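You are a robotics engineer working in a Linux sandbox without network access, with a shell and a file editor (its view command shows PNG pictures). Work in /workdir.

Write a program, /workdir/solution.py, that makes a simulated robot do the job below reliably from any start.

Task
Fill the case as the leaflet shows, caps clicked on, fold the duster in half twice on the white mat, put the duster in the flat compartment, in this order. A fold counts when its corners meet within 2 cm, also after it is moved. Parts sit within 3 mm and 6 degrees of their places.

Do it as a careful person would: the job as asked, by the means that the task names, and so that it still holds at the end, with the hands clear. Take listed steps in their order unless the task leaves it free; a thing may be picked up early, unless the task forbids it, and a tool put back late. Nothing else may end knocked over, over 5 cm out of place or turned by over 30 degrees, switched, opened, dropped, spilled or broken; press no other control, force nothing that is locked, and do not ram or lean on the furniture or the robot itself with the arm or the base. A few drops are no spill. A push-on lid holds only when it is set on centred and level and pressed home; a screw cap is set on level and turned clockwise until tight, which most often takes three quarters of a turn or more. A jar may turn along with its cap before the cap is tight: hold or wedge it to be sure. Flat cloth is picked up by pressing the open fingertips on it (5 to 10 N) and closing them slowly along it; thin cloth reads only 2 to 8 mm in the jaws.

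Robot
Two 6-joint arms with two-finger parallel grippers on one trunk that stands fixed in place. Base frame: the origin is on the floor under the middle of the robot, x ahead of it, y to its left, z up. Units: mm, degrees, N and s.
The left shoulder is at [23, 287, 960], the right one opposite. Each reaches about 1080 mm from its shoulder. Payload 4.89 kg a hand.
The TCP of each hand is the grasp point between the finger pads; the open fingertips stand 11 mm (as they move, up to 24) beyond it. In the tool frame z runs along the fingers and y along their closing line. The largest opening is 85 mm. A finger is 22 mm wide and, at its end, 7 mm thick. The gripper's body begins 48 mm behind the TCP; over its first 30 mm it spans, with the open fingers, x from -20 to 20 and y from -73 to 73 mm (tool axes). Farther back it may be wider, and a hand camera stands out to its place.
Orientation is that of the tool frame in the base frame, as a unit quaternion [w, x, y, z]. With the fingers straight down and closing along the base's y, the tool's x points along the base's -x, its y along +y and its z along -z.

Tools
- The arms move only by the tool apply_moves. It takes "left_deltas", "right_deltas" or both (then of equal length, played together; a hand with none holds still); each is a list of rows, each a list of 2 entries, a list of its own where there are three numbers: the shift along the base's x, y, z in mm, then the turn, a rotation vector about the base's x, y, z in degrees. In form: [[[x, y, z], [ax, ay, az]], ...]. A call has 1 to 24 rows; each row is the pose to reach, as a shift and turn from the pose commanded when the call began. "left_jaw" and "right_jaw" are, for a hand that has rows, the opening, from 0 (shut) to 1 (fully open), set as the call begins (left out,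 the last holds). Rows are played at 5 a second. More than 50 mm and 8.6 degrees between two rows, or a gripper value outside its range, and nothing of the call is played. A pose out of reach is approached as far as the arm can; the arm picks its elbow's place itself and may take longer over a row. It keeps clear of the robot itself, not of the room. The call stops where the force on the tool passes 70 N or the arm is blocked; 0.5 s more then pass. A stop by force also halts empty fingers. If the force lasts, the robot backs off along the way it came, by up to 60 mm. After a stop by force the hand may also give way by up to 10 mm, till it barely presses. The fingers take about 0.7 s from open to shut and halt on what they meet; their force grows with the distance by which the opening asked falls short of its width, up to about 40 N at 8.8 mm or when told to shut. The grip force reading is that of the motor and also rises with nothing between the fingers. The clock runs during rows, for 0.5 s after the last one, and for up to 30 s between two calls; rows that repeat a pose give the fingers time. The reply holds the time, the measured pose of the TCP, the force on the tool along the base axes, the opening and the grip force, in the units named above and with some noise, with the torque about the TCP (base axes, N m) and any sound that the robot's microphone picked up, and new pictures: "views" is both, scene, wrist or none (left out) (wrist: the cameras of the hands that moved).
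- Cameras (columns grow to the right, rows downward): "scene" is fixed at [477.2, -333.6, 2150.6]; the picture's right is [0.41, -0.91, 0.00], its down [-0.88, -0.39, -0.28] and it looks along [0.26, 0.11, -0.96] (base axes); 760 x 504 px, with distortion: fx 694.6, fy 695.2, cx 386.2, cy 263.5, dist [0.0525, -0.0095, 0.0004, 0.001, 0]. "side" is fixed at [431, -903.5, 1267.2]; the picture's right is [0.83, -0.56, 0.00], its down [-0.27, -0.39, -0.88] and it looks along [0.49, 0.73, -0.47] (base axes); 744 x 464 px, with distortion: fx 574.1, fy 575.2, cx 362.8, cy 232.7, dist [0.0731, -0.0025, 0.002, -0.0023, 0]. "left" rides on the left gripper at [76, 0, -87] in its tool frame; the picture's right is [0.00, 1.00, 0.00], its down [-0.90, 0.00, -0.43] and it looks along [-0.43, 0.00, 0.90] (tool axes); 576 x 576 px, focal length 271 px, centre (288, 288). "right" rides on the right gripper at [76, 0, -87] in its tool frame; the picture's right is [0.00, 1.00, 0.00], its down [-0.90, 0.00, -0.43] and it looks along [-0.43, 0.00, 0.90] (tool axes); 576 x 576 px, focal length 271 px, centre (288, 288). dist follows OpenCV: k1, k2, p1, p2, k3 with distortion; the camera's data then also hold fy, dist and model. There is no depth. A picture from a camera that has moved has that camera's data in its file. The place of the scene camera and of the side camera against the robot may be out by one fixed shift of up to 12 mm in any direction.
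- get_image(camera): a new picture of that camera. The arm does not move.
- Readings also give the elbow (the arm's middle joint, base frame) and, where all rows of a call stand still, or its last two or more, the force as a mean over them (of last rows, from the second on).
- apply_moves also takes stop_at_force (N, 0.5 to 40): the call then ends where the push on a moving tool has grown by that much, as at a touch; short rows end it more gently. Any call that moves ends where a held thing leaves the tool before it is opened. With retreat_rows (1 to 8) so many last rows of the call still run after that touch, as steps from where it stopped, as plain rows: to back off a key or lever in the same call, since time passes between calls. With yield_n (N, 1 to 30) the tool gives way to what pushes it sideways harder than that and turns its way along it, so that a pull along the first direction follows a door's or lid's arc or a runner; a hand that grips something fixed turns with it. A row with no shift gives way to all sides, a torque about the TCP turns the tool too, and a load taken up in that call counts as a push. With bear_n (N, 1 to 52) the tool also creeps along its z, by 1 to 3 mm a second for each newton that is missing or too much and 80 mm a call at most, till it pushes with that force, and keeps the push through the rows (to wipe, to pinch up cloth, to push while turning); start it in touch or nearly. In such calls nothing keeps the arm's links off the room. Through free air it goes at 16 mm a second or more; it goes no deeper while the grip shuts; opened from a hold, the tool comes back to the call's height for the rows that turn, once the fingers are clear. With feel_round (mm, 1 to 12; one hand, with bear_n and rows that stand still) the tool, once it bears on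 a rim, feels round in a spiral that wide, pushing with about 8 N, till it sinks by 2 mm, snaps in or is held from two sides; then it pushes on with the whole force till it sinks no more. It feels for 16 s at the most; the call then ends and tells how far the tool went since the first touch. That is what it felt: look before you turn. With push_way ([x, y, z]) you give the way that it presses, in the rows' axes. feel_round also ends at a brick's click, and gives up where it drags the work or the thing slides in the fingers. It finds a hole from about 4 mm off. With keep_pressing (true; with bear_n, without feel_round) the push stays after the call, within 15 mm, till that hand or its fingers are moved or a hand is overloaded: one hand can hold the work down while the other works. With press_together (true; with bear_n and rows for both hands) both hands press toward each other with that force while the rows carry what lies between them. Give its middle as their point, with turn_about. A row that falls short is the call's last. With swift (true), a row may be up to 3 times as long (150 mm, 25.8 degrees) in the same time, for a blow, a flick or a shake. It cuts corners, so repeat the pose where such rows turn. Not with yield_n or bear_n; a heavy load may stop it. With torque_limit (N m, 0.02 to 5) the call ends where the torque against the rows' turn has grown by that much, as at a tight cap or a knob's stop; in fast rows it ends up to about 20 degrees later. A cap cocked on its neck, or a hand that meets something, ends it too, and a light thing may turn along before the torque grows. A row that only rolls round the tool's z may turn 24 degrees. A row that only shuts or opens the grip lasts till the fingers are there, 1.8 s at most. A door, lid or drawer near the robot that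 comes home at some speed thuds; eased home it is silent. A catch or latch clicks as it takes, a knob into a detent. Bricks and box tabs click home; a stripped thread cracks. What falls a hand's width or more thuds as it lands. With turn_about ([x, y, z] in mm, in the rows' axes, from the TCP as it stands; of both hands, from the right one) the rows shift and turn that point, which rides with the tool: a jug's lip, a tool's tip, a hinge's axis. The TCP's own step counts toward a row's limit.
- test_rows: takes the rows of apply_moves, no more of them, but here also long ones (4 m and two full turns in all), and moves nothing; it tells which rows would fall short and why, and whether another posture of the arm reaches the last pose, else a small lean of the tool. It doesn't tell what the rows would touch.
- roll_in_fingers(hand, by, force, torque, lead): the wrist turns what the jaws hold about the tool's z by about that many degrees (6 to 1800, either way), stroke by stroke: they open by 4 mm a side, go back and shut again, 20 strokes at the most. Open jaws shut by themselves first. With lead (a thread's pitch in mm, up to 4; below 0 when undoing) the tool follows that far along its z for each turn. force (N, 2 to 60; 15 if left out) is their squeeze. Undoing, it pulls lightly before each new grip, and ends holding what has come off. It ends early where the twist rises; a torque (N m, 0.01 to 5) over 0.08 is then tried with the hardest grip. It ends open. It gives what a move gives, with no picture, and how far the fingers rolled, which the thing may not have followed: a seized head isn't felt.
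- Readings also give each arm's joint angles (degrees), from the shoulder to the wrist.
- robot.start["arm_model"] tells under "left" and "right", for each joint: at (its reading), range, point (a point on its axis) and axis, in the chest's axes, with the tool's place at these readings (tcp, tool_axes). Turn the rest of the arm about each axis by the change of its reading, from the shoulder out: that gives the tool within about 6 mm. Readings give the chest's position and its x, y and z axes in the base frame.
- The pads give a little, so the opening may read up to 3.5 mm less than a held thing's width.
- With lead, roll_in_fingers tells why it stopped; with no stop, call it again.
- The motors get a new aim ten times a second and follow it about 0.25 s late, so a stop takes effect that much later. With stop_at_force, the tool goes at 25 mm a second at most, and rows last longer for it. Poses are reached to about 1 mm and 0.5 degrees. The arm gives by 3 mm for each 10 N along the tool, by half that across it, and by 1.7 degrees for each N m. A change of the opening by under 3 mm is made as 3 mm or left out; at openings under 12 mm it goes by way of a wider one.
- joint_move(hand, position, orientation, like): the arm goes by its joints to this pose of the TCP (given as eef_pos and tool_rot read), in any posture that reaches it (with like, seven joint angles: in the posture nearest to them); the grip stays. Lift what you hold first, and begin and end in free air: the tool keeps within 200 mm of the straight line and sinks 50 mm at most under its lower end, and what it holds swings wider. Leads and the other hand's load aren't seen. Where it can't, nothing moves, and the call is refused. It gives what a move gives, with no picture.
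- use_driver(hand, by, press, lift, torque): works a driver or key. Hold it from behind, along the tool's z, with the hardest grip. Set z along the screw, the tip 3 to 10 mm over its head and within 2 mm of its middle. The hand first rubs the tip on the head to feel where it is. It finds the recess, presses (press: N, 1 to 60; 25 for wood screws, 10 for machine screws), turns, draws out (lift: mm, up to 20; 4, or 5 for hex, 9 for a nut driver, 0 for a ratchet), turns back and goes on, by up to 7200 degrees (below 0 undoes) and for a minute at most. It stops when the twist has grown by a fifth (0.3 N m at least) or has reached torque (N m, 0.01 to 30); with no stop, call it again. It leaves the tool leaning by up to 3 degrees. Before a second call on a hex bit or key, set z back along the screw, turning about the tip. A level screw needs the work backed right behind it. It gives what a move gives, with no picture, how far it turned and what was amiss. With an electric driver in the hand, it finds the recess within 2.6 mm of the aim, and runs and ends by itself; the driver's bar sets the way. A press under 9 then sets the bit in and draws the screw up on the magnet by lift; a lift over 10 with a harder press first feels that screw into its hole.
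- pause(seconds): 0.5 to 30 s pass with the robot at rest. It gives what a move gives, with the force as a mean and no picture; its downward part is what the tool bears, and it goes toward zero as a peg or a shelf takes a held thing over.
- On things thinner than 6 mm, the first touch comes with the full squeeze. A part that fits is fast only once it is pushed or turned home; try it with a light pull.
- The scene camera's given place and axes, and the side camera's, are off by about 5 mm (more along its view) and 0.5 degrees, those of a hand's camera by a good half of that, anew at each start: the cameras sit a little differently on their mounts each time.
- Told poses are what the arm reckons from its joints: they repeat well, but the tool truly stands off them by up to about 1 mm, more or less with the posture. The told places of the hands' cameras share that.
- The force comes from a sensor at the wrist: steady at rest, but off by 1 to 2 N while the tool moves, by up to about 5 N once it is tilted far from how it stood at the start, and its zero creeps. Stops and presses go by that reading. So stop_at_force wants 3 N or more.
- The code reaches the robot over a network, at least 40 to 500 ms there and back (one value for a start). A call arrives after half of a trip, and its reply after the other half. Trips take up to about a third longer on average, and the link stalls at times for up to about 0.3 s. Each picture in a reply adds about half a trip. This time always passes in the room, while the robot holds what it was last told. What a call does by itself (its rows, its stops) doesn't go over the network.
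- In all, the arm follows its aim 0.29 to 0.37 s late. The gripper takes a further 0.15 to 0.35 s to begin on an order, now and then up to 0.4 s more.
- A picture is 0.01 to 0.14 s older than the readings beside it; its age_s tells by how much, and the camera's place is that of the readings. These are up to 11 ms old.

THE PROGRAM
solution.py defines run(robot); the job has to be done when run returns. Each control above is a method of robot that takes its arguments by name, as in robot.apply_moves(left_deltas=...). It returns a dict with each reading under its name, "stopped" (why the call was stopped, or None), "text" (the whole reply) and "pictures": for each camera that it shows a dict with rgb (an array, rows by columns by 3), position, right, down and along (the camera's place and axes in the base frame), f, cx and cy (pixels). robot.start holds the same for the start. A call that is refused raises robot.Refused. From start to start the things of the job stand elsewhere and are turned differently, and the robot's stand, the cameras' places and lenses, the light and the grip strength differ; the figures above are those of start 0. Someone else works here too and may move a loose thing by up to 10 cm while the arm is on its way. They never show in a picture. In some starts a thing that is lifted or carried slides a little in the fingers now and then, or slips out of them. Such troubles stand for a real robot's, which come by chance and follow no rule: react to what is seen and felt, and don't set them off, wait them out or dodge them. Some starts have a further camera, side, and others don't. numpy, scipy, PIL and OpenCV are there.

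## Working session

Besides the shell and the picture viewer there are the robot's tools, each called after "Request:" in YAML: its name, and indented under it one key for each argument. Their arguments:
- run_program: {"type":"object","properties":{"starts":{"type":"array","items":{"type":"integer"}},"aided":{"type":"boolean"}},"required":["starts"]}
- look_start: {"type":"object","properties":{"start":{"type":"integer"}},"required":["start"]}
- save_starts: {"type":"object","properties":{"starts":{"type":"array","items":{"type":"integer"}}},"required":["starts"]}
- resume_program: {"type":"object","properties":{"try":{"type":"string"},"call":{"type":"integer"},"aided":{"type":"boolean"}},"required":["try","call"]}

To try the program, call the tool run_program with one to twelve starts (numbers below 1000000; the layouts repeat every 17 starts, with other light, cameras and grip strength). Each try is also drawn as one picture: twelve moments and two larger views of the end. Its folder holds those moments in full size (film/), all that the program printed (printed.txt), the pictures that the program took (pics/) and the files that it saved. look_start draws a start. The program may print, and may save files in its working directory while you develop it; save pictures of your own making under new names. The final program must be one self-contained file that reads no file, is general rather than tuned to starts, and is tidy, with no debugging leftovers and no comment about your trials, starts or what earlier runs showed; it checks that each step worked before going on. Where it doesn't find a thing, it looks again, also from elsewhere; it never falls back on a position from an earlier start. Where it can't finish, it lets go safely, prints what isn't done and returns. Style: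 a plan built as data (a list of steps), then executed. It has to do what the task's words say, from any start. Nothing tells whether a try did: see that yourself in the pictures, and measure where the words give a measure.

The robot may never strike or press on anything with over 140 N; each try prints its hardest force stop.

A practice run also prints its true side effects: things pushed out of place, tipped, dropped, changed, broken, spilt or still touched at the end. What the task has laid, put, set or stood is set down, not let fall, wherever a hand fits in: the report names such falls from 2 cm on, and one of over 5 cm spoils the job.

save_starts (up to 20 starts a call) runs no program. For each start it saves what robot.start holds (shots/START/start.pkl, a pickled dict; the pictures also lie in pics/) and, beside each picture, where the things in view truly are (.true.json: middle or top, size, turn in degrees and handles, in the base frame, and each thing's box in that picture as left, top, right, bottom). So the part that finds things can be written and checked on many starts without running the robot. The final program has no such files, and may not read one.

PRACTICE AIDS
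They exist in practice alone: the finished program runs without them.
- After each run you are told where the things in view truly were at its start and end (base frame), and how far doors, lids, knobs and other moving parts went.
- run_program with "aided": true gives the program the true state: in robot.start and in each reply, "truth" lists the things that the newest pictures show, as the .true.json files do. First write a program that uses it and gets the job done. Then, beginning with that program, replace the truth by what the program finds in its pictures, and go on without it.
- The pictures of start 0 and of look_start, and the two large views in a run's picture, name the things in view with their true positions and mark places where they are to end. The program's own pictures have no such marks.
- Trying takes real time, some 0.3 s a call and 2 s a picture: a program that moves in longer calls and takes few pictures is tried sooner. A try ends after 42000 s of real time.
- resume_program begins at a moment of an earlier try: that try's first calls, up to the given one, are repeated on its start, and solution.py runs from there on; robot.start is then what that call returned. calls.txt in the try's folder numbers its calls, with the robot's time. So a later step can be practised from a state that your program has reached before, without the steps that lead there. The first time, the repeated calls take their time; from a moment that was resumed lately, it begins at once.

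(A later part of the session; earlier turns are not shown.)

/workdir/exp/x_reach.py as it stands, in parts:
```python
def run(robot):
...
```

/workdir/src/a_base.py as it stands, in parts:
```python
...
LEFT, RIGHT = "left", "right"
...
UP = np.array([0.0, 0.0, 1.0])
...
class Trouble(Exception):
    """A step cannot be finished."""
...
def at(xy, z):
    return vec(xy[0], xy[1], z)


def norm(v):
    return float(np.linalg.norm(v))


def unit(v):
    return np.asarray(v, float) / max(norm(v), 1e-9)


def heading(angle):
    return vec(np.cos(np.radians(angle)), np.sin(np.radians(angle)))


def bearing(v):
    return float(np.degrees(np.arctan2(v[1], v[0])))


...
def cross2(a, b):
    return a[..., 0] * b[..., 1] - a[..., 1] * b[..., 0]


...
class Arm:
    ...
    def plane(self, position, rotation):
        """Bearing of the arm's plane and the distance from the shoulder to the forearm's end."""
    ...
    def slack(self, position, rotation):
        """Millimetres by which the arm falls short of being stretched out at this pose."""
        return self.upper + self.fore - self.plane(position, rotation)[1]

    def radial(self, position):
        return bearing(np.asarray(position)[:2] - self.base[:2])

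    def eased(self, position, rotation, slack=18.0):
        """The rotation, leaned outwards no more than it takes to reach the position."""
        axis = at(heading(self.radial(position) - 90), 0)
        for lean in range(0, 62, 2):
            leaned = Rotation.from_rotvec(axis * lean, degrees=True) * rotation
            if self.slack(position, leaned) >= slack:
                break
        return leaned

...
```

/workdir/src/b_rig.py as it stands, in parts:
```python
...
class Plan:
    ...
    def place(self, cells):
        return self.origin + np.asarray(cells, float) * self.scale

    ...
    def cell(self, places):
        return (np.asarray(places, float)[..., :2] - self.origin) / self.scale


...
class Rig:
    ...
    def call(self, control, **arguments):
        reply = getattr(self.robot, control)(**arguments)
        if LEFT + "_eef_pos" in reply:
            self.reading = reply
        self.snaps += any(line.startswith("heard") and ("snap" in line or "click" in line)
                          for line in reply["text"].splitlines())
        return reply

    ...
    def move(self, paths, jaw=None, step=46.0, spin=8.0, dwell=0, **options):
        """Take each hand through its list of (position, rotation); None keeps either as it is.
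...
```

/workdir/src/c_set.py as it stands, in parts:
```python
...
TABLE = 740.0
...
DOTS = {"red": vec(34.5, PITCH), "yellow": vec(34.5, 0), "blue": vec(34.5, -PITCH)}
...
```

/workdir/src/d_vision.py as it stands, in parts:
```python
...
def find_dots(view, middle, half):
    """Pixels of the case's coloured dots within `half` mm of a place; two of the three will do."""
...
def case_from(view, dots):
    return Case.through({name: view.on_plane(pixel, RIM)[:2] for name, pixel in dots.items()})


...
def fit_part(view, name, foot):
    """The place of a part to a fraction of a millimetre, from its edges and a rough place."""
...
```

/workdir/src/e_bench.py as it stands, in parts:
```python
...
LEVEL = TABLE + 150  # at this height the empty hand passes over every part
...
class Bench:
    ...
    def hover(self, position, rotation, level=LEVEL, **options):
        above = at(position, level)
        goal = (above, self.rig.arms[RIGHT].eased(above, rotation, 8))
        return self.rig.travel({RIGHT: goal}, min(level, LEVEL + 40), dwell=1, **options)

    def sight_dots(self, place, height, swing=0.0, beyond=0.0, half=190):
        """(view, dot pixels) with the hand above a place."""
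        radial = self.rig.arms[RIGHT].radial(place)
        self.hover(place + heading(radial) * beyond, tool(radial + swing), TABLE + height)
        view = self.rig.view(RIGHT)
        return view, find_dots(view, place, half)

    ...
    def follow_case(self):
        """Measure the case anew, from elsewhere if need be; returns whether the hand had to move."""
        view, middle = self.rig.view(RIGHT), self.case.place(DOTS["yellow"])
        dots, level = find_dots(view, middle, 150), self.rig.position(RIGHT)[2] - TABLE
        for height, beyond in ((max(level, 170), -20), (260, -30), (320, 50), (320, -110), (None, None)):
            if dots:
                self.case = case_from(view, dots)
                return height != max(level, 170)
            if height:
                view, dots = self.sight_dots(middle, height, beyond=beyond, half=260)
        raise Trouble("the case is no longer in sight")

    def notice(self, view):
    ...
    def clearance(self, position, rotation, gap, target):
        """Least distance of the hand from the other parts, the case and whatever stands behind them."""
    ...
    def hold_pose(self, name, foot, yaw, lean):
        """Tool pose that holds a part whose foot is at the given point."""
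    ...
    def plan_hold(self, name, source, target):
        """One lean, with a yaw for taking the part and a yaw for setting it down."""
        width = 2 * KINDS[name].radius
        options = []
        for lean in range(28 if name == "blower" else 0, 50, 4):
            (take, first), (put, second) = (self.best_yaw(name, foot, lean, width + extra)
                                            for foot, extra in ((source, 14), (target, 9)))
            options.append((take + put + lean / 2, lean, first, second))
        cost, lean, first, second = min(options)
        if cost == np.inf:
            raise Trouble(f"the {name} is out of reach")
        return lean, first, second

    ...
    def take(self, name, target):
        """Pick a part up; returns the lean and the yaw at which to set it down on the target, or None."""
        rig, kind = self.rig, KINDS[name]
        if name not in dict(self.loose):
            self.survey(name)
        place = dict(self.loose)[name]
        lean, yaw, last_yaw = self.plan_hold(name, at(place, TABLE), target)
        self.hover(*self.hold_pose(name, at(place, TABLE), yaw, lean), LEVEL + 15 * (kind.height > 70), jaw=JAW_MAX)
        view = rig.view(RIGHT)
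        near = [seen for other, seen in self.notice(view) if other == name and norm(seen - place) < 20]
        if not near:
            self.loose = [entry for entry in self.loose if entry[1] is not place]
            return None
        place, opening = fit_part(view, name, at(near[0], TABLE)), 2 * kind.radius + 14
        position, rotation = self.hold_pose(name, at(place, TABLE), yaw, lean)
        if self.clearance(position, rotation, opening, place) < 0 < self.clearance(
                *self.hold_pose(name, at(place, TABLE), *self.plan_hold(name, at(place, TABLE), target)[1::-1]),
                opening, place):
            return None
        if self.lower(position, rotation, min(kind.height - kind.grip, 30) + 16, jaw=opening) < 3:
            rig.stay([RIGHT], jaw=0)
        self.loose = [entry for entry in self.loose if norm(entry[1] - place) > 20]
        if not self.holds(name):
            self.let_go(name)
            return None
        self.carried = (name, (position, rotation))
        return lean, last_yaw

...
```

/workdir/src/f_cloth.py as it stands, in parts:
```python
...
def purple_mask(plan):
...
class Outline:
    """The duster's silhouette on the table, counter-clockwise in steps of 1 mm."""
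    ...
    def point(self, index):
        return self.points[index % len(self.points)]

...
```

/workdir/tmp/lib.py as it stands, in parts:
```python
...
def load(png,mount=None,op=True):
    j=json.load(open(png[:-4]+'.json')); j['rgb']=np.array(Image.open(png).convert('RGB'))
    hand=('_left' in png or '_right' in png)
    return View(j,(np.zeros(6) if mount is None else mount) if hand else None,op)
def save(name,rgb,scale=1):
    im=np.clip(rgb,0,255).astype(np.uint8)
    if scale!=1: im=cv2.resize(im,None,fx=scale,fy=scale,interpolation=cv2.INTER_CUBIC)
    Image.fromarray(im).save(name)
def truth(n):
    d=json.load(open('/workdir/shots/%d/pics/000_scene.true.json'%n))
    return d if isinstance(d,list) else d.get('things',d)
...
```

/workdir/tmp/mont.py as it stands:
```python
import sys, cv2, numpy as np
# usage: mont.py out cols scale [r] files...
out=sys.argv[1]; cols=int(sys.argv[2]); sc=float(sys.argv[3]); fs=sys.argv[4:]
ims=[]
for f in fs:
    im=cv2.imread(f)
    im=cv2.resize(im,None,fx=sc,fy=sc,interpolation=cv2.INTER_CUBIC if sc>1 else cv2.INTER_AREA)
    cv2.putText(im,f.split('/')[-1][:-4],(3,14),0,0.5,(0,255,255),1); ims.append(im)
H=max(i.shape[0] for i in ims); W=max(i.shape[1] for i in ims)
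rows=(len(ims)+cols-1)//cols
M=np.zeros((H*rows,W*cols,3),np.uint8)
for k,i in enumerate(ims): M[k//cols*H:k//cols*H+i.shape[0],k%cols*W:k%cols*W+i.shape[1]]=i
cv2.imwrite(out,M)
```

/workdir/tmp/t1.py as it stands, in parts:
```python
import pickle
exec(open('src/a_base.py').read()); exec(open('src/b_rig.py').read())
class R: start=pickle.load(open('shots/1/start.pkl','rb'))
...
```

View /workdir/runs/009_start3/film/09_151s.png

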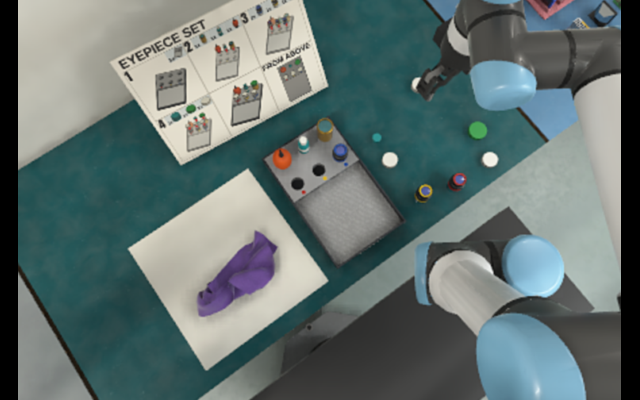

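```bash
cd /workdir
ls runs/007_start14 runs/007_start2 runs/007_start7 | tr '\n' ' '; python3 tmp/mont.py tmp/m.png 6 0.4 runs/007_start14/o*.png runs/007_start2/o*.png; grep -c . runs/007_start14/log.txt
```

```text
runs/007_start14: calls.txt film film.png log.txt o003.pkl o003.png o012.pkl o012.png o017.pkl o017.png o026.pkl o026.png o035.pkl o035.png o040.pkl o040.png o049.pkl o049.png o054.pkl o054.png o063.pkl o063.png o075.pkl o075.png pics printed.txt solution.py  runs/007_start2: calls.txt film film.png log.txt o003.pkl o003.png o012.pkl o012.png o017.pkl o017.png o026.pkl o026.png o031.pkl o031.png o040.pkl o040.png o052.pkl o052.png o061.pkl o061.png o066.pkl o066.png o075.pkl o075.png o080.pkl o080.png o089.pkl o089.png pics printed.txt solution.py  runs/007_start7: calls.txt film film.png log.txt o003.pkl o003.png o012.pkl o012.png o017.pkl o017.png o026.pkl o026.png o031.pkl o031.png o040.pkl o040.png o045.pkl o045.png o054.pkl o054.png o059.pkl o059.png o068.pkl o068.png o073.pkl o073.png o082.pkl o082.png pics printed.txt solution.py 95
```

View /workdir/tmp/m.png

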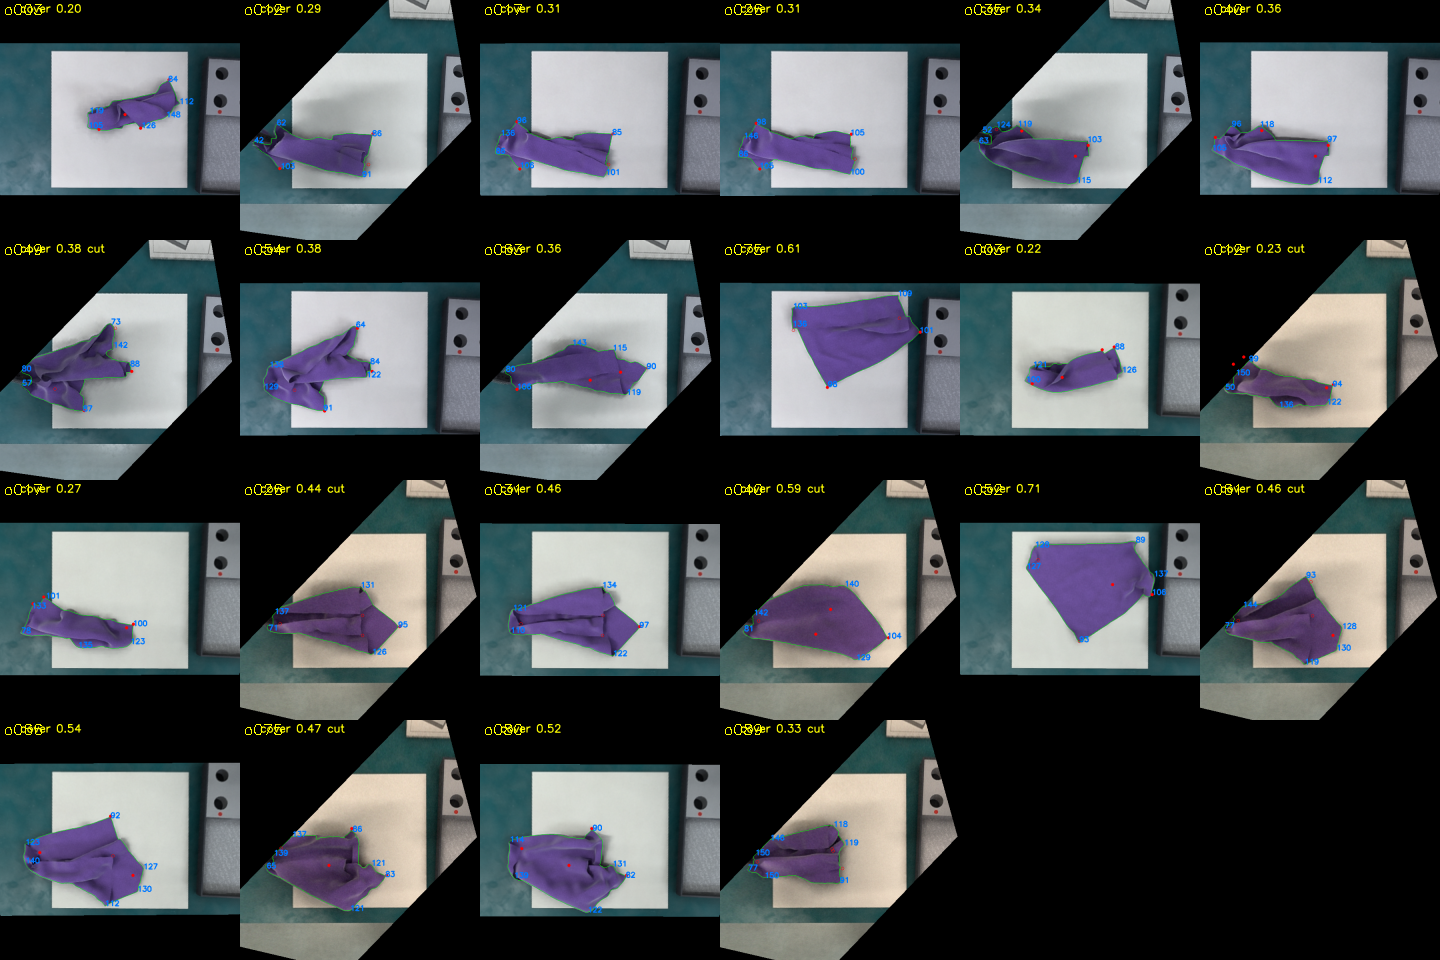

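```bash
cd /workdir && cat tmp/lib.py && cat > tmp/t20.py <<'EOF'
from lib import *
for n in range(17):
    T={t['name']:t for t in truth(n)}
    m=np.array(T['white mat']['top']); c=T['eyepiece case']['centre'] if 'eyepiece case' in T else None
    d=T['duster']; C=np.array(d['own_corners'])
    l=T.get('eyepiece leaflet')
    print(n,m[:2].astype(int),'R far-right %d  L far-left %d'%(norm(m[:2]+(120,-120)-(60,-420)),norm(m[:2]+(120,120)-(60,420))),'case',(np.array(c[:2])-m[:2]).astype(int),'leaf',None if l is None else ((np.array(l['centre'][:2])-m[:2]).astype(int),l['yaw']),(C-m).astype(int).tolist())
EOF
cd tmp && python3 t20.py
```

```text
import json,sys,pickle,glob,numpy as np,cv2
from PIL import Image
import os
os.chdir('/workdir')
exec(''.join(open(f).read() for f in sorted(glob.glob('/workdir/src/*.py'))),globals())
def load(png,mount=None,op=True):
    j=json.load(open(png[:-4]+'.json')); j['rgb']=np.array(Image.open(png).convert('RGB'))
    hand=('_left' in png or '_right' in png)
    return View(j,(np.zeros(6) if mount is None else mount) if hand else None,op)
def save(name,rgb,scale=1):
    im=np.clip(rgb,0,255).astype(np.uint8)
    if scale!=1: im=cv2.resize(im,None,fx=scale,fy=scale,interpolation=cv2.INTER_CUBIC)
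    Image.fromarray(im).save(name)
def truth(n):
    d=json.load(open('/workdir/shots/%d/pics/000_scene.true.json'%n))
    return d if isinstance(d,list) else d.get('things',d)
NAMES={'red eyepiece':'red eyepiece','yellow eyepiece':'yellow eyepiece','blue eyepiece':'blue eyepiece','brass extender tube':'tube','lens fluid bottle':'bottle','orange dust blower':'blower','white eye cap':'white cap','green tube cap':'green cap','teal bottle cap':'teal cap'}
def shots(run):
    """(tag,view,info) for each dev snap of a run"""
    pk=sorted(glob.glob(run+'/t[0-9]*.pkl')); im=[f for f in sorted(glob.glob(run+'/pics/*.png')) if '/000_' not in f]
    assert len(pk)==len(im),(len(pk),len(im))
    for a,b in zip(pk,im):
        d=pickle.load(open(a,'rb')); d['png']=b; yield d['tag'],load(b,None,d['gap']>80),d
0 [840 150] R far-right 1006  L far-left 912 case [  42 -319] leaf None [[-33, 59, 1], [-22, -19, 1], [50, -141, 1], [-67, -60, 1]]
1 [690 300] R far-right 960  L far-left 750 case [ -11 -310] leaf None [[-122, 80, 1], [-79, 16, 1], [13, -67, 1], [-105, -32, 1]]
2 [740 250] R far-right 970  L far-left 801 case [  24 -296] leaf None [[-60, 119, 1], [-44, 44, 0], [32, -86, 1], [25, -56, 1]]
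3 [440  50] R far-right 610  L far-left 559 case [  -1 -305] leaf None [[-68, 87, 1], [-15, 11, 1], [31, -99, 5], [-86, -7, 1]]
4 [690 300] R far-right 960  L far-left 750 case [  -7 -294] leaf None [[-49, 93, 1], [1, 47, 7], [50, -94, 1], [-58, -25, 0]]
5 [690 300] R far-right 960  L far-left 750 case [  16 -292] leaf None [[14, 70, 1], [37, 8, 3], [29, -129, 1], [16, 13, 36]]
6 [540 150] R far-right 750  L far-left 618 case [  34 -301] leaf None [[-116, 81, 1], [-51, 25, 0], [24, -81, 1], [-67, -36, 22]]
7 [690 300] R far-right 960  L far-left 750 case [  19 -302] leaf None [[-94, 71, 1], [-67, -2, 0], [-26, -124, 1], [-115, -30, 0]]
8 [790 300] R far-right 1040  L far-left 850 case [ -12 -308] leaf None [[-22, 82, 1], [0, 15, 0], [55, -112, 1], [34, 20, 5]]
9 [740 200] R far-right 943  L far-left 806 case [  38 -307] leaf None [[18, 130, 1], [52, 51, 1], [58, -70, 1], [-21, 29, 0]]
10 [740 150] R far-right 917  L far-left 813 case [  45 -312] leaf None [[-28, 98, 1], [-22, 23, 0], [-19, -112, 1], [-83, -1, 12]]
11 [790 300] R far-right 1040  L far-left 850 case [ -20 -291] leaf None [[-64, 53, 1], [-22, -19, 0], [48, -118, 1], [-59, -61, 17]]
12 [740 200] R far-right 943  L far-left 806 case [  22 -302] leaf None [[-60, 76, 1], [-9, -1, 1], [90, -76, 1], [-33, -40, 0]]
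13 [690 300] R far-right 960  L far-left 750 case [   2 -305] leaf None [[-50, 108, 1], [-14, 37, 1], [35, -83, 1], [-94, -11, 1]]
14 [790 300] R far-right 1040  L far-left 850 case [ -20 -298] leaf None [[-24, 52, 1], [13, -13, 1], [100, -123, 1], [-21, -52, 1]]
15 [790 200] R far-right 986  L far-left 855 case [ -15 -300] leaf None [[-8, 105, 1], [17, 27, 11], [8, -93, 1], [21, -69, 6]]
16 [690 200] R far-right 901  L far-left 756 case [ -12 -305] leaf None [[-26, 65, 1], [39, 9, 1], [98, -101, 1], [-28, -48, 1]]
```

```bash
cd /workdir && cat > tmp/t21.py <<'EOF'
from lib import *
ims=[]
for f in sys.argv[1:]:
    d=pickle.load(open(f,'rb')); rgb=d['rgb'].astype(float); rgb=np.clip(rgb*(235/np.percentile(rgb,97)),0,255).astype(np.uint8)
    class PP: pass
    p=PP(); p.rgb=d['rgb'].astype(np.float32); p.seen=d['seen']
    m=purple_mask(p); ys,xs=np.nonzero(m); cx,cy=int(np.median(xs)),int(np.median(ys))
    S=1.5
    big=cv2.resize((255*(rgb/255.)**0.7).astype(np.uint8),None,fx=S,fy=S,interpolation=cv2.INTER_CUBIC)
    if d['true'] is not None:
        for i,c in enumerate(d['true']): cv2.circle(big,tuple(((c[:2]-d['origin'])*S).round().astype(int).tolist()),7,(255,0,0),1)
    big=np.pad(big,((300,300),(300,300),(0,0)))
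    cx,cy=int(cx*S)+300,int(cy*S)+300
    ims.append(big[cy-250:cy+250,cx-150:cx+150].transpose(1,0,2)[::-1,::-1])
while len(ims)%3: ims.append(ims[0]*0)
save('tmp/m.png',np.vstack([np.hstack(ims[i:i+3]) for i in range(0,len(ims),3)]))
EOF
python3 - <<'EOF'
import subprocess
fs=['007_start14/o003','007_start14/o017','007_start14/o040','007_start2/o003','007_start2/o017','007_start2/o031','007_start7/o003','007_start7/o017','007_start7/o031']
subprocess.run('cd /workdir/tmp && python3 t21.py '+' '.join('runs/%s.pkl'%f for f in fs),shell=True)
EOF
```

```text
(no output)
```

View /workdir/tmp/m.png

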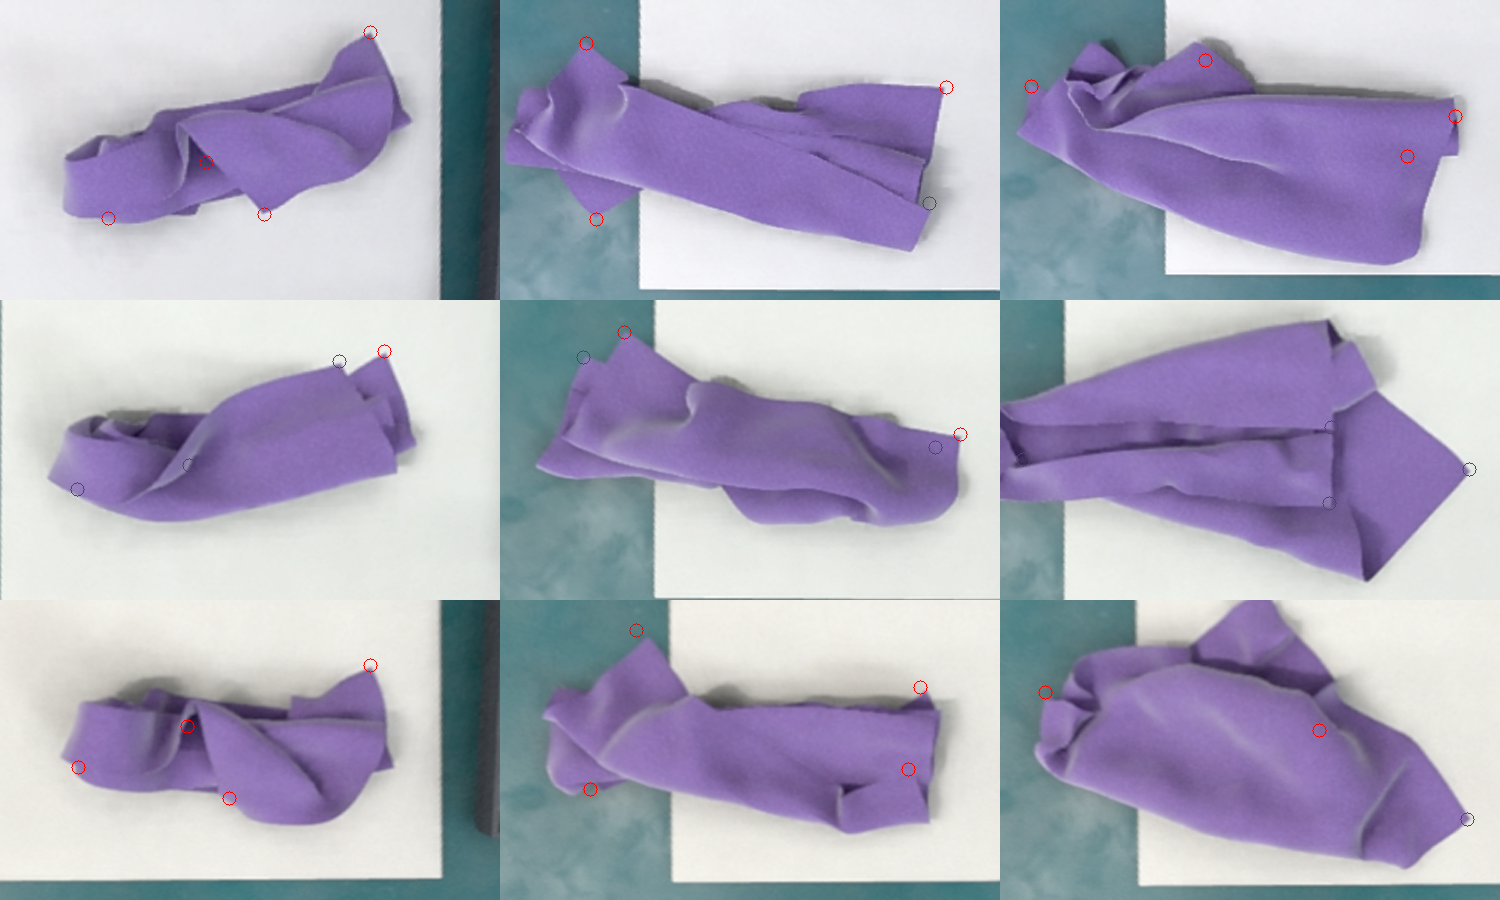

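```bash
cd /workdir && grep -h "pinch\|carry\|drape\|trail" runs/007_start14/log.txt runs/007_start2/log.txt | sed -e 's/\[\[.*\]\]//' | cut -c1-200 | awk 'NR<=14 || (NR>=36 && NR<=46) || (NR>=66 && NR<=84)'; sed -n 5,9p runs/007_start14/calls.txt | cut -c1-400
```

```text
#4 t=7 r=10 trail/pinch  l[835.1 174.8 811.5] F[1 0 0] g44.0/0  0.21 
#5 t=8 r=14 trail/pinch  l[834.8 174.9 767.5] F[0 0 1] g44.0/0  0.21 
#6 t=10 r=20 trail/pinch  l[835.7 176.  764.9] F[-4  3 12] g45.2/3  0.21 
#7 t=16 r=64 trail/pinch  l[837.2 176.5 767.7] F[ 1  2 11] g3.5/8  0.21 
#8 t=17 r=76 trail/pinch  l[835.2 174.9 774.8] F[0 1 0] g3.2/7  0.21 
#9 t=20 r=97 trail/carry  l[ 734.9  164.9 1166.9] F[0 0 1] g3.2/7  0.08 
#10 t=24 r=125 trail/carry  l[735.3 509.9 783.5] F[0 0 0] g3.2/7  0.29 
#18 t=38 r=208 trail/pinch  l[739. 289. 812.] F[1 0 1] g44.0/0  0.31 
#19 t=40 r=215 trail/pinch  l[739.  288.8 767.3] F[1 0 0] g44.0/0  0.31 
#20 t=41 r=224 trail/pinch  l[739.4 288.9 765. ] F[-2 -1 15] g44.8/2  0.31 
#21 t=45 r=250 trail/pinch  l[739.6 289.9 767.2] F[ 0  2 11] g0.0/30  0.30 
#22 t=46 r=257 trail/pinch  l[738.5 289.2 775.6] F[0 0 0] g0.0/30  0.30 stopped in row 2 (left hand): the held thing left the tool; the commanded pose is now the measured one
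#27 t=54 r=278 trail/pinch  l[675.5 286.6 811.4] F[ 0 -1  1] g44.0/0  0.30 
#28 t=55 r=284 trail/pinch  l[675.8 285.3 768.1] F[0 0 2] g44.0/0  0.30 
#66 t=143 r=765 open_kite/pinch  r[723.4 249.  767.2] F[-4  0 11] g44.8/2  0.33 
#67 t=146 r=785 open_kite/pinch  r[724.5 248.8 769.8] F[-1 -1 13] g2.8/37  0.29 
#68 t=147 r=798 open_kite/pinch  r[723.9 247.7 775.2] F[1 0 0] g2.0/37  0.29 
#69 t=150 r=831 drape/carry  l[ 645.1  419.6 1031. ] F[ 1 -2  0] g1.5/36 r[ 645.   150.3 1030.9] F[0 2 0] g2.0/37  0.22 
#70 t=153 r=871 drape/carry  l[887.2 419.5 780.2] F[-1 -2  1] g1.5/37 r[876.7 143.5 776.7] F[1 1 1] g2.0/36  0.56 
#76 t=165 r=909 open_by_edge/pinch  l[758.  331.6 811. ] F[0 0 1] g44.5/0 r[874.  121.6 813.4] F[1 0 0] g44.0/0  0.58 
#77 t=166 r=912 open_by_edge/pinch  l[758.4 331.3 767.5] F[0 1 1] g44.5/0 r[874.  121.2 769.6] F[0 0 0] g44.0/0  0.58 
#78 t=168 r=923 open_by_edge/pinch  l[758.6 331.2 765.2] F[2 1 9] g42.8/0 r[874.6 123.3 766.3] F[-4 -8 12] g45.2/3  0.58 
#79 t=174 r=975 open_by_edge/pinch  l[756.9 329.4 767.3] F[-5 -5 14] g2.0/10 r[872.8 125.5 768.1] F[-5 -2 12] g1.5/37  0.51 
#80 t=175 r=986 open_by_edge/pinch  l[758.1 331.  775.5] F[0 1 0] g2.0/10 r[874.5 125.8 774.2] F[ 1  0 -1] g1.5/37  0.50 
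#81 t=179 r=1033 drape/carry  l[ 665.2  382.9 1004. ] F[ 0 -9  0] g2.0/10 r[ 694.4  160.  1006.3] F[0 9 0] g2.0/37  0.13 
#35 t=78 r=453 trail/pinch  l[672.2 176.3 766.9] F[-1  2 14] g1.9/41  0.43 
#36 t=79 r=461 trail/pinch  l[670.7 176.  775.5] F[-1  0  0] g1.9/41  0.43 
#37 t=82 r=479 trail/carry  l[ 684.6  114.9 1165.5] F[0 0 0] g1.9/40  0.16 
#38 t=86 r=503 trail/carry  l[685.5 459.9 784. ] F[0 0 1] g1.9/41  0.56 
#41 t=92 r=536 open_kite/pinch  r[710.1 208.  810.4] F[0 0 0] g43.9/0  0.56 
#42 t=93 r=544 open_kite/pinch  r[710.5 209.  768.4] F[-1  0  0] g43.9/0  0.56 
#43 t=95 r=553 open_kite/pinch  r[710.6 208.7 763.9] F[-3 -2 14] g44.4/2  0.56 
#44 t=101 r=593 open_kite/pinch  r[711.1 209.6 766.4] F[ 1  1 12] g1.9/13  0.54 
#45 t=102 r=604 open_kite/pinch  r[710.3 208.7 772.4] F[ 0  0 -1] g1.9/14  0.55 
#46 t=106 r=625 drape/carry  l[ 595.2  363.3 1030.6] F[1 0 1] g1.9/41 r[ 595.3  106.9 1031.8] F[0 0 0] g1.9/14  0.38 
#47 t=109 r=645 drape/carry  l[837.3 363.3 780.6] F[0 0 1] g1.9/41 r[833.2 103.6 779.5] F[0 1 0] g1.9/14  0.66 
#53 t=120 r=672 trail/pinch  l[770.5  86.6 811.1] F[0 0 1] g43.9/0  0.67 
#54 t=121 r=676 trail/pinch  l[771.   87.6 767.6] F[1 0 1] g43.9/0  0.67 
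#55 t=123 r=685 trail/pinch  l[771.9  88.4 764.1] F[ 0  2 11] g44.9/2  0.67 
#56 t=127 r=716 trail/pinch  l[772.3  87.5 767.1] F[ 1  0 11] g1.9/41  0.67 
#57 t=128 r=731 trail/pinch  l[770.9  87.8 774.9] F[1 0 1] g1.9/41  0.66 
#58 t=132 r=760 trail/carry  l[ 684.6  115.1 1167.3] F[1 0 0] g1.9/41  0.14 
#59 t=136 r=792 trail/carry  l[685.  459.9 783.6] F[ 0 -1  2] g1.9/42  0.44 
#67 t=150 r=873 trail/pinch  l[626.9 223.8 810.8] F[0 0 2] g43.9/0  0.52 
5 8.5 s apply_moves
6 9.9 s apply_moves
7 15.8 s apply_moves
8 16.9 s apply_moves
9 20.1 s apply_moves
```

```bash
cd /workdir && ls runs/*/o*.pkl | wc -l && cat > tmp/tips.py <<'EOF'
from lib import *
class PP(Plan):
    def __init__(s,d): s._rgb=d['rgb'].astype(np.float32); s.seen=d['seen']; s.origin=d['origin']; s.scale=d['scale']
    rgb=property(lambda s:s._rgb)
def feats(o,i):
    plan=o.plan
    def line(pts):
        m=pts.mean(0); d=np.linalg.svd(pts-m)[2][0]; return m,d*np.sign(d@(pts[-1]-pts[0]))
    legs=[];reach=[]
    for way in (1,-1):
        n=16
        for n in range(16,90,4):
            pts=o.point(i+way*np.arange(4,n+5)); m,d=line(pts)
            if np.abs(cross2(d,pts-m)).max()>1.3: break
        reach.append(n); legs.append(line(o.point(i+way*np.arange(4,min(n,36)+1))))
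    (m1,d1),(m2,d2)=legs
    ang=np.degrees(np.arctan2(cross2(d1,d2),d1@d2))%360
    apex=m1+d1*cross2(m2-m1,d2)/(cross2(d1,d2)+1e-9)
    blunt=np.linalg.norm(o.point(i+np.arange(-8,9))-apex,axis=1).min()
    g=np.log(cv2.GaussianBlur(plan.rgb.sum(-1),(0,0),1.2)+10)
    def samp(img,p): 
        c=plan.cell(p).astype(np.float32); return cv2.remap(img,c.reshape(1,-1,2),None,cv2.INTER_LINEAR).reshape(p.shape[:-1])
    grad=np.hypot(cv2.Sobel(g,-1,1,0),cv2.Sobel(g,-1,0,1))/8
    inw=unit(d1+d2)
    a,b=np.meshgrid(np.arange(0,60,1.5),np.arange(0,60,1.5))
    pts=apex+inw*6.5+a[...,None]*d1+b[...,None]*d2
    dep=(pts-apex)@inw
    G=samp(grad,pts); V=samp(g,pts)
    bad=G>0.022
    clean=np.sort(np.r_[dep[bad],[70]*3])[2]
    rough=V[dep<26].std()
    sh=[];rim=[]
    for d,s in ((d1,-1),(d2,1)):
        nrm=heading(bearing(d)+90*s); al=apex+np.arange(6,26,2)[:,None]*d
        sh.append(np.mean(samp(g,al+nrm*18)-samp(g,al+nrm*4.5)))
        al=apex+np.arange(14,30,2)[:,None]*d
        rim.append(np.mean(samp(g,al-nrm*11)-samp(g,al-nrm*3.5)))
    return dict(apex=apex,ang=ang,reach=reach,blunt=blunt,clean=clean,rough=rough,sh=sh,rim=rim)
if __name__=='__main__':
  rows=[];crops=[]
  for f in sorted(glob.glob('runs/*/o*.pkl')):
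    d=pickle.load(open(f,'rb'))
    if d['true'] is None: continue
    o=Outline(PP(d))
    ahead,behind=(np.roll(o.points,k,0)-o.points for k in (-12,12))
    A=np.degrees(np.arctan2(cross2(ahead,behind),(ahead*behind).sum(1)))%360
    low=np.min([np.roll(A,k) for k in range(-10,11)],axis=0)
    for i in np.flatnonzero((A==low)&(A<125)):
        F=feats(o,i)
        if not(70<F['ang']<112) or min(F['reach'])<20: continue
        ds=np.sort(np.linalg.norm(d['true'][:,:2]-F['apex'],axis=1))
        rows.append((ds[0]<9,f[5:-4],F,ds))
  for t,f,F,ds in sorted(rows,key=lambda r:(r[0],r[2]['clean'])):
    print(int(t),f,'d%3.0f %3.0f ang%4.0f'%(ds[0],ds[1],F['ang']),F['reach'],'bl%.1f cl%3.0f ro%.3f'%(F['blunt'],F['clean'],F['rough']),np.round(F['sh'],2),np.round(F['rim'],2))
EOF
cd tmp && python3 tips.py | sed 's/_start/_/'
```

```text
34
0 007_14/o049 d 23  93 ang 110 [44, 24] bl1.5 cl  7 ro0.253 [0.22 0.12] [ 0.01 -0.19]
0 007_2/o080 d 36 160 ang 109 [28, 44] bl1.4 cl  7 ro0.205 [0.1  0.15] [-0.23 -0.14]
0 007_14/o003 d 65 114 ang 102 [24, 20] bl0.3 cl  7 ro0.101 [0.22 0.34] [0.18 0.1 ]
0 007_14/o040 d 10  49 ang  96 [88, 32] bl1.0 cl  8 ro0.062 [0.45 0.3 ] [0.16 0.14]
0 007_14/o075 d 58 219 ang  94 [48, 40] bl3.3 cl  8 ro0.106 [0.15 0.11] [0.11 0.  ]
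0 007_7/o026 d 36 186 ang  93 [20, 20] bl1.2 cl  8 ro0.289 [-2.47 -1.65] [-0.13  0.04]
0 007_7/o068 d 46 133 ang  73 [28, 20] bl5.0 cl  8 ro0.484 [-0.03 -0.02] [-1.   -0.39]
0 007_2/o017 d 81 109 ang  71 [32, 32] bl3.3 cl  8 ro0.078 [0.15 0.15] [-0.14  0.04]
0 007_14/o054 d 23  91 ang 108 [32, 20] bl0.9 cl  8 ro0.218 [0.47 0.09] [ 0.05 -0.4 ]
0 007_14/o035 d 10  47 ang 100 [88, 36] bl1.2 cl  8 ro0.051 [0.27 0.24] [0.03 0.2 ]
0 007_2/o012 d 16  40 ang  96 [56, 36] bl1.2 cl  9 ro0.093 [-0.01  0.29] [-0.1  -0.02]
0 007_7/o068 d 39 118 ang  93 [36, 44] bl1.7 cl  9 ro0.065 [0.28 0.19] [ 0.15 -0.06]
0 007_2/o089 d 33  34 ang 110 [28, 24] bl1.4 cl  9 ro0.430 [0.23 0.41] [-0.06 -0.04]
0 007_7/o017 d 66  71 ang 107 [20, 20] bl1.7 cl 10 ro0.117 [0.07 0.17] [0.   0.06]
0 007_2/o040 d 49 181 ang 105 [28, 20] bl1.9 cl 10 ro0.259 [ 0.04 -2.71] [-0.13 -0.07]
0 007_7/o040 d 46 167 ang 103 [76, 20] bl2.0 cl 10 ro0.248 [ 0.06 -1.01] [-0.01  0.16]
0 007_7/o073 d 16 125 ang  86 [36, 64] bl2.5 cl 11 ro0.549 [0.06 0.08] [-0.47  0.1 ]
0 007_7/o012 d 38  91 ang  93 [24, 60] bl1.0 cl 12 ro0.090 [0.29 0.27] [ 0.21 -0.13]
0 007_2/o052 d  9 101 ang  79 [44, 20] bl4.3 cl 12 ro0.146 [-0.01  0.36] [-0.03  0.02]
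0 007_14/o040 d 51  76 ang  93 [40, 28] bl2.5 cl 14 ro0.326 [0.06 0.46] [-0.08  0.04]
0 007_7/o017 d 36  89 ang  99 [24, 56] bl0.1 cl 14 ro0.040 [0.41 0.16] [ 0.22 -0.08]
0 007_7/o073 d 38 116 ang  81 [40, 40] bl2.9 cl 14 ro0.048 [0.34 0.12] [-0.02 -0.03]
0 007_14/o017 d 74  98 ang  79 [32, 28] bl3.9 cl 15 ro0.103 [0.1  0.04] [-0.03  0.11]
0 007_14/o040 d 35 134 ang 104 [84, 32] bl1.0 cl 15 ro0.083 [0.07 0.05] [-0.04  0.11]
0 007_14/o026 d 64  96 ang  79 [32, 52] bl3.0 cl 19 ro0.081 [0.11 0.08] [-0.12  0.12]
0 007_14/o017 d 34 111 ang 102 [28, 88] bl2.0 cl 23 ro0.041 [0.32 0.14] [ 0.01 -0.01]
0 007_2/o089 d 37  83 ang  85 [36, 72] bl2.8 cl 24 ro0.027 [0.34 0.24] [-0.02 -0.01]
0 007_14/o003 d 27  98 ang  99 [48, 36] bl1.9 cl 26 ro0.041 [0.15 0.13] [ 0.   -0.09]
0 007_2/o003 d 20  94 ang  89 [56, 24] bl2.4 cl 28 ro0.038 [0.11 0.1 ] [ 0.04 -0.07]
0 007_14/o012 d 35 112 ang  88 [32, 88] bl1.4 cl 28 ro0.031 [0.46 0.24] [-0.01 -0.05]
0 007_7/o017 d 10 109 ang  85 [56, 48] bl2.1 cl 30 ro0.033 [0.08 0.67] [-0.    0.02]
0 007_14/o026 d 41 101 ang  95 [36, 52] bl1.9 cl 30 ro0.010 [0.32 0.12] [ 0.02 -0.02]
0 007_14/o063 d 60  97 ang 104 [40, 24] bl1.8 cl 31 ro0.012 [0.14 0.28] [-0.02  0.05]
0 007_2/o061 d 19 100 ang  87 [64, 60] bl2.2 cl 34 ro0.016 [0.12 0.12] [0.02 0.01]
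0 007_14/o075 d 58 109 ang 109 [60, 56] bl0.7 cl 41 ro0.023 [-1.    0.07] [0.01 0.05]
0 007_7/o045 d 66 166 ang  94 [68, 28] bl3.2 cl 51 ro0.025 [0.34 0.27] [ 0.07 -0.  ]
1 007_7/o017 d  7  51 ang  97 [24, 20] bl0.3 cl  7 ro0.206 [0.51 0.35] [0.46 0.01]
1 007_14/o075 d  1  63 ang  93 [36, 40] bl3.2 cl  8 ro0.107 [-0.01  0.08] [0.07 0.08]
1 007_7/o012 d  9  53 ang  77 [20, 20] bl2.4 cl  8 ro0.090 [0.18 0.22] [0.1  0.12]
1 007_7/o082 d  3  69 ang  90 [32, 24] bl1.9 cl  9 ro0.258 [0.43 0.3 ] [0.11 0.25]
1 007_2/o080 d  3 148 ang  74 [28, 36] bl3.1 cl  9 ro0.089 [0.19 0.08] [ 0.11 -0.06]
1 007_7/o068 d  7  86 ang 111 [28, 60] bl0.8 cl  9 ro0.065 [-0.63  0.17] [0.09 0.02]
1 007_7/o059 d  5 174 ang 103 [52, 40] bl1.6 cl 10 ro0.164 [0.11 0.04] [-0.04  0.05]
1 007_7/o026 d  6 100 ang  91 [24, 24] bl2.3 cl 12 ro0.038 [0.13 0.21] [0.03 0.06]
1 007_7/o012 d  6 107 ang  85 [28, 44] bl3.8 cl 12 ro0.104 [-0.52  1.04] [-0.22 -0.1 ]
1 007_2/o075 d  4 106 ang  81 [28, 28] bl2.5 cl 12 ro0.139 [0.12 0.21] [ 0.19 -0.09]
1 007_7/o073 d  8 112 ang 105 [28, 28] bl1.4 cl 13 ro0.125 [-0.67  0.21] [ 0.17 -0.07]
1 007_2/o075 d  2 146 ang  73 [28, 36] bl3.4 cl 14 ro0.057 [0.09 0.1 ] [ 0.08 -0.01]
1 007_2/o080 d  2 108 ang  85 [32, 36] bl2.4 cl 15 ro0.272 [0.1  0.23] [-0.1 -0.1]
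1 007_14/o026 d  2 113 ang  97 [36, 56] bl0.3 cl 15 ro0.149 [0.05 0.02] [0.05 0.03]
1 007_14/o017 d  1 117 ang  94 [40, 36] bl0.8 cl 16 ro0.119 [0.07 0.04] [0.03 0.  ]
1 007_7/o045 d  2 174 ang 100 [28, 36] bl0.6 cl 16 ro0.137 [0.1  0.06] [-0.07  0.08]
1 007_7/o082 d  6 124 ang 106 [40, 24] bl1.7 cl 16 ro0.103 [0.29 0.08] [ 0.03 -0.01]
1 007_14/o026 d  3  62 ang 103 [44, 28] bl0.7 cl 17 ro0.103 [0.09 0.06] [0.02 0.02]
1 007_14/o026 d  2 113 ang  99 [44, 32] bl2.1 cl 17 ro0.061 [-0.03 -0.1 ] [-0.06 -0.02]
1 007_2/o017 d  3  17 ang  99 [44, 40] bl0.4 cl 19 ro0.074 [0.05 0.12] [-0.06 -0.05]
1 007_2/o003 d  2  31 ang  81 [28, 44] bl2.2 cl 20 ro0.064 [0.02 0.01] [-0.09 -0.01]
1 007_7/o040 d  4 174 ang  98 [28, 40] bl0.1 cl 21 ro0.054 [0.1  0.12] [-0.01  0.01]
1 007_14/o054 d  2  91 ang  82 [32, 40] bl3.7 cl 21 ro0.060 [0.44 0.08] [ 0.06 -0.03]
1 007_7/o073 d  5  78 ang  70 [32, 32] bl0.8 cl 21 ro0.044 [0.25 0.24] [-0.04 -0.03]
1 007_14/o017 d  2 117 ang  97 [40, 44] bl2.8 cl 23 ro0.058 [-0.05 -0.1 ] [-0.03 -0.07]
1 007_14/o003 d  1 139 ang  84 [24, 60] bl2.5 cl 24 ro0.045 [0.17 0.01] [-0.07 -0.04]
1 007_2/o052 d  2 167 ang  89 [88, 32] bl1.6 cl 25 ro0.044 [0.11 0.14] [0.01 0.09]
1 007_7/o040 d  5 177 ang  87 [48, 40] bl1.3 cl 25 ro0.034 [0.11 0.41] [ 0.01 -0.02]
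1 007_7/o068 d  4  83 ang  73 [44, 32] bl1.5 cl 26 ro0.028 [0.18 0.28] [-0.01 -0.03]
1 007_7/o031 d  6 101 ang  92 [32, 44] bl2.2 cl 26 ro0.048 [0.17 0.22] [-0.03  0.06]
1 007_2/o012 d  3  16 ang  91 [44, 40] bl1.1 cl 27 ro0.027 [0.06 0.14] [-0.01  0.01]
1 007_14/o012 d  3 116 ang  95 [40, 44] bl2.9 cl 27 ro0.049 [0.11 0.13] [-0.02 -0.07]
1 007_7/o003 d  2 130 ang  73 [44, 36] bl4.4 cl 27 ro0.025 [0.12 0.09] [-0.   -0.05]
1 007_7/o045 d  6 173 ang  91 [44, 40] bl2.2 cl 28 ro0.031 [-0.04 -2.87] [ 0.01 -0.01]
1 007_14/o063 d  2  67 ang  85 [32, 40] bl1.9 cl 31 ro0.016 [0.12 0.06] [-0.01  0.  ]
1 007_14/o049 d  4  90 ang  83 [36, 44] bl1.5 cl 31 ro0.011 [0.42 0.19] [0.04 0.  ]
1 007_14/o017 d  2  77 ang  82 [64, 52] bl1.3 cl 32 ro0.016 [0.06 0.01] [0.02 0.01]
1 007_7/o031 d  2 116 ang  92 [64, 52] bl2.0 cl 39 ro0.029 [0.01 0.02] [ 0.   -0.01]
1 007_14/o012 d  3  75 ang  81 [68, 52] bl1.7 cl 40 ro0.019 [0.   0.03] [ 0.02 -0.01]
1 007_2/o017 d  2  34 ang  90 [24, 60] bl1.7 cl 40 ro0.020 [0.07 0.6 ] [-0.    0.02]
1 007_2/o066 d  2  97 ang  88 [88, 56] bl1.5 cl 42 ro0.012 [-0.    0.05] [0.02 0.02]
1 007_2/o040 d  3 159 ang 100 [76, 84] bl1.3 cl 43 ro0.018 [0.04 0.06] [0.02 0.04]
1 007_7/o026 d  6 121 ang  90 [64, 56] bl2.3 cl 46 ro0.032 [0.03 0.01] [ 0.02 -0.02]
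1 007_2/o031 d  1  97 ang  90 [48, 88] bl2.7 cl 48 ro0.016 [0.01 0.02] [0.02 0.01]
1 007_2/o026 d  2  94 ang  89 [56, 88] bl2.6 cl 48 ro0.021 [0.03 0.07] [ 0.01 -0.01]
1 007_14/o075 d  1 166 ang  92 [88, 88] bl1.9 cl 70 ro0.019 [0.05 0.04] [0.01 0.  ]
```

```bash
cd /workdir && python3 - <<'EOF'
import re
p='src/a_base.py'; s=open(p).read()
s=s.replace('''        """Millimetres by which the arm falls short of being stretched out at this pose."""
        return self.upper + self.fore - self.plane(position, rotation)[1]
''','''        """Millimetres that the arm has to spare at this pose, before it is stretched out or meets its shoulder."""
        wrist = position - self.hand * rotation.apply(UP) - self.base
        return min(self.upper + self.fore - self.plane(position, rotation)[1],
                   norm(wrist[:2]) - 280 + 0.8 * max(wrist[2] - 72, 0))
''')
s=s.replace('''        """The rotation, leaned outwards no more than it takes to reach the position."""
        axis = at(heading(self.radial(position) - 90), 0)
        for lean in range(0, 62, 2):
            leaned''','''        """The rotation, leaned outwards or inwards no more than it takes to reach the position."""
        axis = at(heading(self.radial(position) - 90), 0)
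        outwards = 1 if norm(position[:2] - self.base[:2]) > 500 else -1
        for lean in outwards * np.arange(0, 62, 2):
            leaned''')
open(p,'w').write(s)
p='src/b_rig.py'; s=open(p).read()
s=s.replace('''        self.snaps += any(line.startswith("heard") and ("snap" in line or "click" in line)
                          for line in reply["text"].splitlines())
''','''        self.snaps += any(sound in str(reply.get("heard")) for sound in ("snap", "click"))
''')
open(p,'w').write(s)
p='src/e_bench.py'; s=open(p).read()
s=s.replace('''        for lean in range(28 if name == "blower" else 0, 50, 4):
''','''        for lean in (lean for lean in range(-40, 50, 4) if name != "blower" or abs(lean) >= 28):
''')
s=s.replace('options.append((take + put + lean / 2, lean, first, second))','options.append((take + put + abs(lean) / 2, lean, first, second))')
s=s.replace('''        place, opening = fit_part(view, name, at(near[0], TABLE)), 2 * kind.radius + 14
        position, rotation = self.hold_pose(name, at(place, TABLE), yaw, lean)
        if self.clearance(position, rotation, opening, place) < 0 < self.clearance(
                *self.hold_pose(name, at(place, TABLE), *self.plan_hold(name, at(place, TABLE), target)[1::-1]),
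                opening, place):
            return None
''','''        place, opening = fit_part(view, name, at(near[0], TABLE)), 2 * kind.radius + 14
        if self.clearance(*self.hold_pose(name, at(place, TABLE), yaw, lean), opening, place) < 3:
            lean, yaw, last_yaw = self.plan_hold(name, at(place, TABLE), target)
            self.hover(*self.hold_pose(name, at(place, TABLE), yaw, lean), LEVEL + 15)
        position, rotation = self.hold_pose(name, at(place, TABLE), yaw, lean)
''')
s=s.replace('''        """Measure the case anew, from elsewhere if need be; returns whether the hand had to move."""
        view, middle = self.rig.view(RIGHT), self.case.place(DOTS["yellow"])
        dots, level = find_dots(view, middle, 150), self.rig.position(RIGHT)[2] - TABLE
        for height, beyond in ((max(level, 170), -20), (260, -30), (320, 50), (320, -110), (None, None)):
            if dots:
                self.case = case_from(view, dots)
                return height != max(level, 170)
            if height:
                view, dots = self.sight_dots(middle, height, beyond=beyond, half=260)
        raise Trouble("the case is no longer in sight")
''','''        """Measure the case anew, from elsewhere if need be."""
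        view, middle = self.rig.view(RIGHT), self.case.place(DOTS["yellow"])
        dots, level = find_dots(view, middle, 150), self.rig.position(RIGHT)[2] - TABLE
        for height, beyond in ((max(level, 170), -20), (260, -30), (320, 50), (320, -110)):
            if not dots:
                view, dots = self.sight_dots(middle, height, beyond=beyond, half=260)
        if not dots:
            raise Trouble("the case is no longer in sight")
        self.case = case_from(view, dots)
''')
open(p,'w').write(s)
EOF
cat tmp/t3.py; cd tmp; python3 t3.py 2>&1 | cut -c1-200 | tail -20; python3 -c "
from lib import *
print([t for t in truth(3) if t['name']=='duster'])"
```

```text
exec(open('/workdir/tmp/lib.py').read())
import time
NAMES={'red eyepiece':'red eyepiece','yellow eyepiece':'yellow eyepiece','blue eyepiece':'blue eyepiece','brass extender tube':'tube','lens fluid bottle':'bottle','orange dust blower':'blower','white eye cap':'white cap','green tube cap':'green cap','teal bottle cap':'teal cap'}
class R: pass
t0=time.time()
for n in range(17):
    r=R(); r.start=pickle.load(open('shots/%d/start.pkl'%n,'rb')); rig=Rig(r)
    T={}
    for f in glob.glob('shots/%d/pics/*.true.json'%n):
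        d=json.load(open(f)); d=d if isinstance(d,list) else d.get('things',d)
        for t in d: T[(t['name'],tuple(t.get('centre',t.get('top'))))]=t
    T=list(T.values())
    c=[t for t in T if t['name']=='eyepiece case'][0]
    b=Bench(rig,Case(c['centre'][:2],c['yaw']+90))
    b.loose=[(NAMES[t['name']],np.array(t['centre'][:2])) for t in T if t['name'] in NAMES]
    out=[]
    for name,on in [(k,None) for k in ['tube','bottle','blower','blue eyepiece','yellow eyepiece','red eyepiece']]+[('teal cap','bottle'),('green cap','tube'),('white cap','blue eyepiece'),('white cap','yellow eyepiece'),('white cap','red eyepiece')]:
        i=[i for i,l in enumerate(b.loose) if l[0]==name]
        if not i: out.append('--'); continue
        src=at(b.loose[i[0]][1],TABLE); tgt=at(b.case.place(HOLES[on or name]),BED if on is None else b.tops.get(on,800)-10)
        lean,y1,y2=b.plan_hold(name,src,tgt); w=2*KINDS[name].radius
        c1=b.clearance(*b.hold_pose(name,src,y1,lean),w+14,src[:2]); c2=b.clearance(*b.hold_pose(name,tgt,y2,lean),w+9,tgt[:2])
        out.append('%d:%d/%d'%(lean,c1,c2)); b.loose.pop(i[0]); b.tops[on or name]=tgt[2]+KINDS[name].height
    print(n,' '.join(out))
print(time.time()-t0)
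Traceback (most recent call last):
  File "/workdir/tmp/t3.py", line 14, in <module>
    b=Bench(rig,Case(c['centre'][:2],c['yaw']+90))
TypeError: Bench.__init__() takes 2 positional arguments but 3 were given
[{'name': 'duster', 'centre': [394.0, 60.0, 760.0], 'corners': [[471.0, -49.0, 747.0], [381.0, 166.0, 753.0], [373.0, 161.0, 761.0], [405.0, -69.0, 743.0]], 'top_z': 799.0, 'own_corners': [[372.0, 137.0, 743.0], [425.0, 61.0, 743.0], [471.0, -49.0, 747.0], [354.0, 43.0, 743.0]], 'lies_open': 0.25, 'box': [225, 289, 328, 399]}]
```

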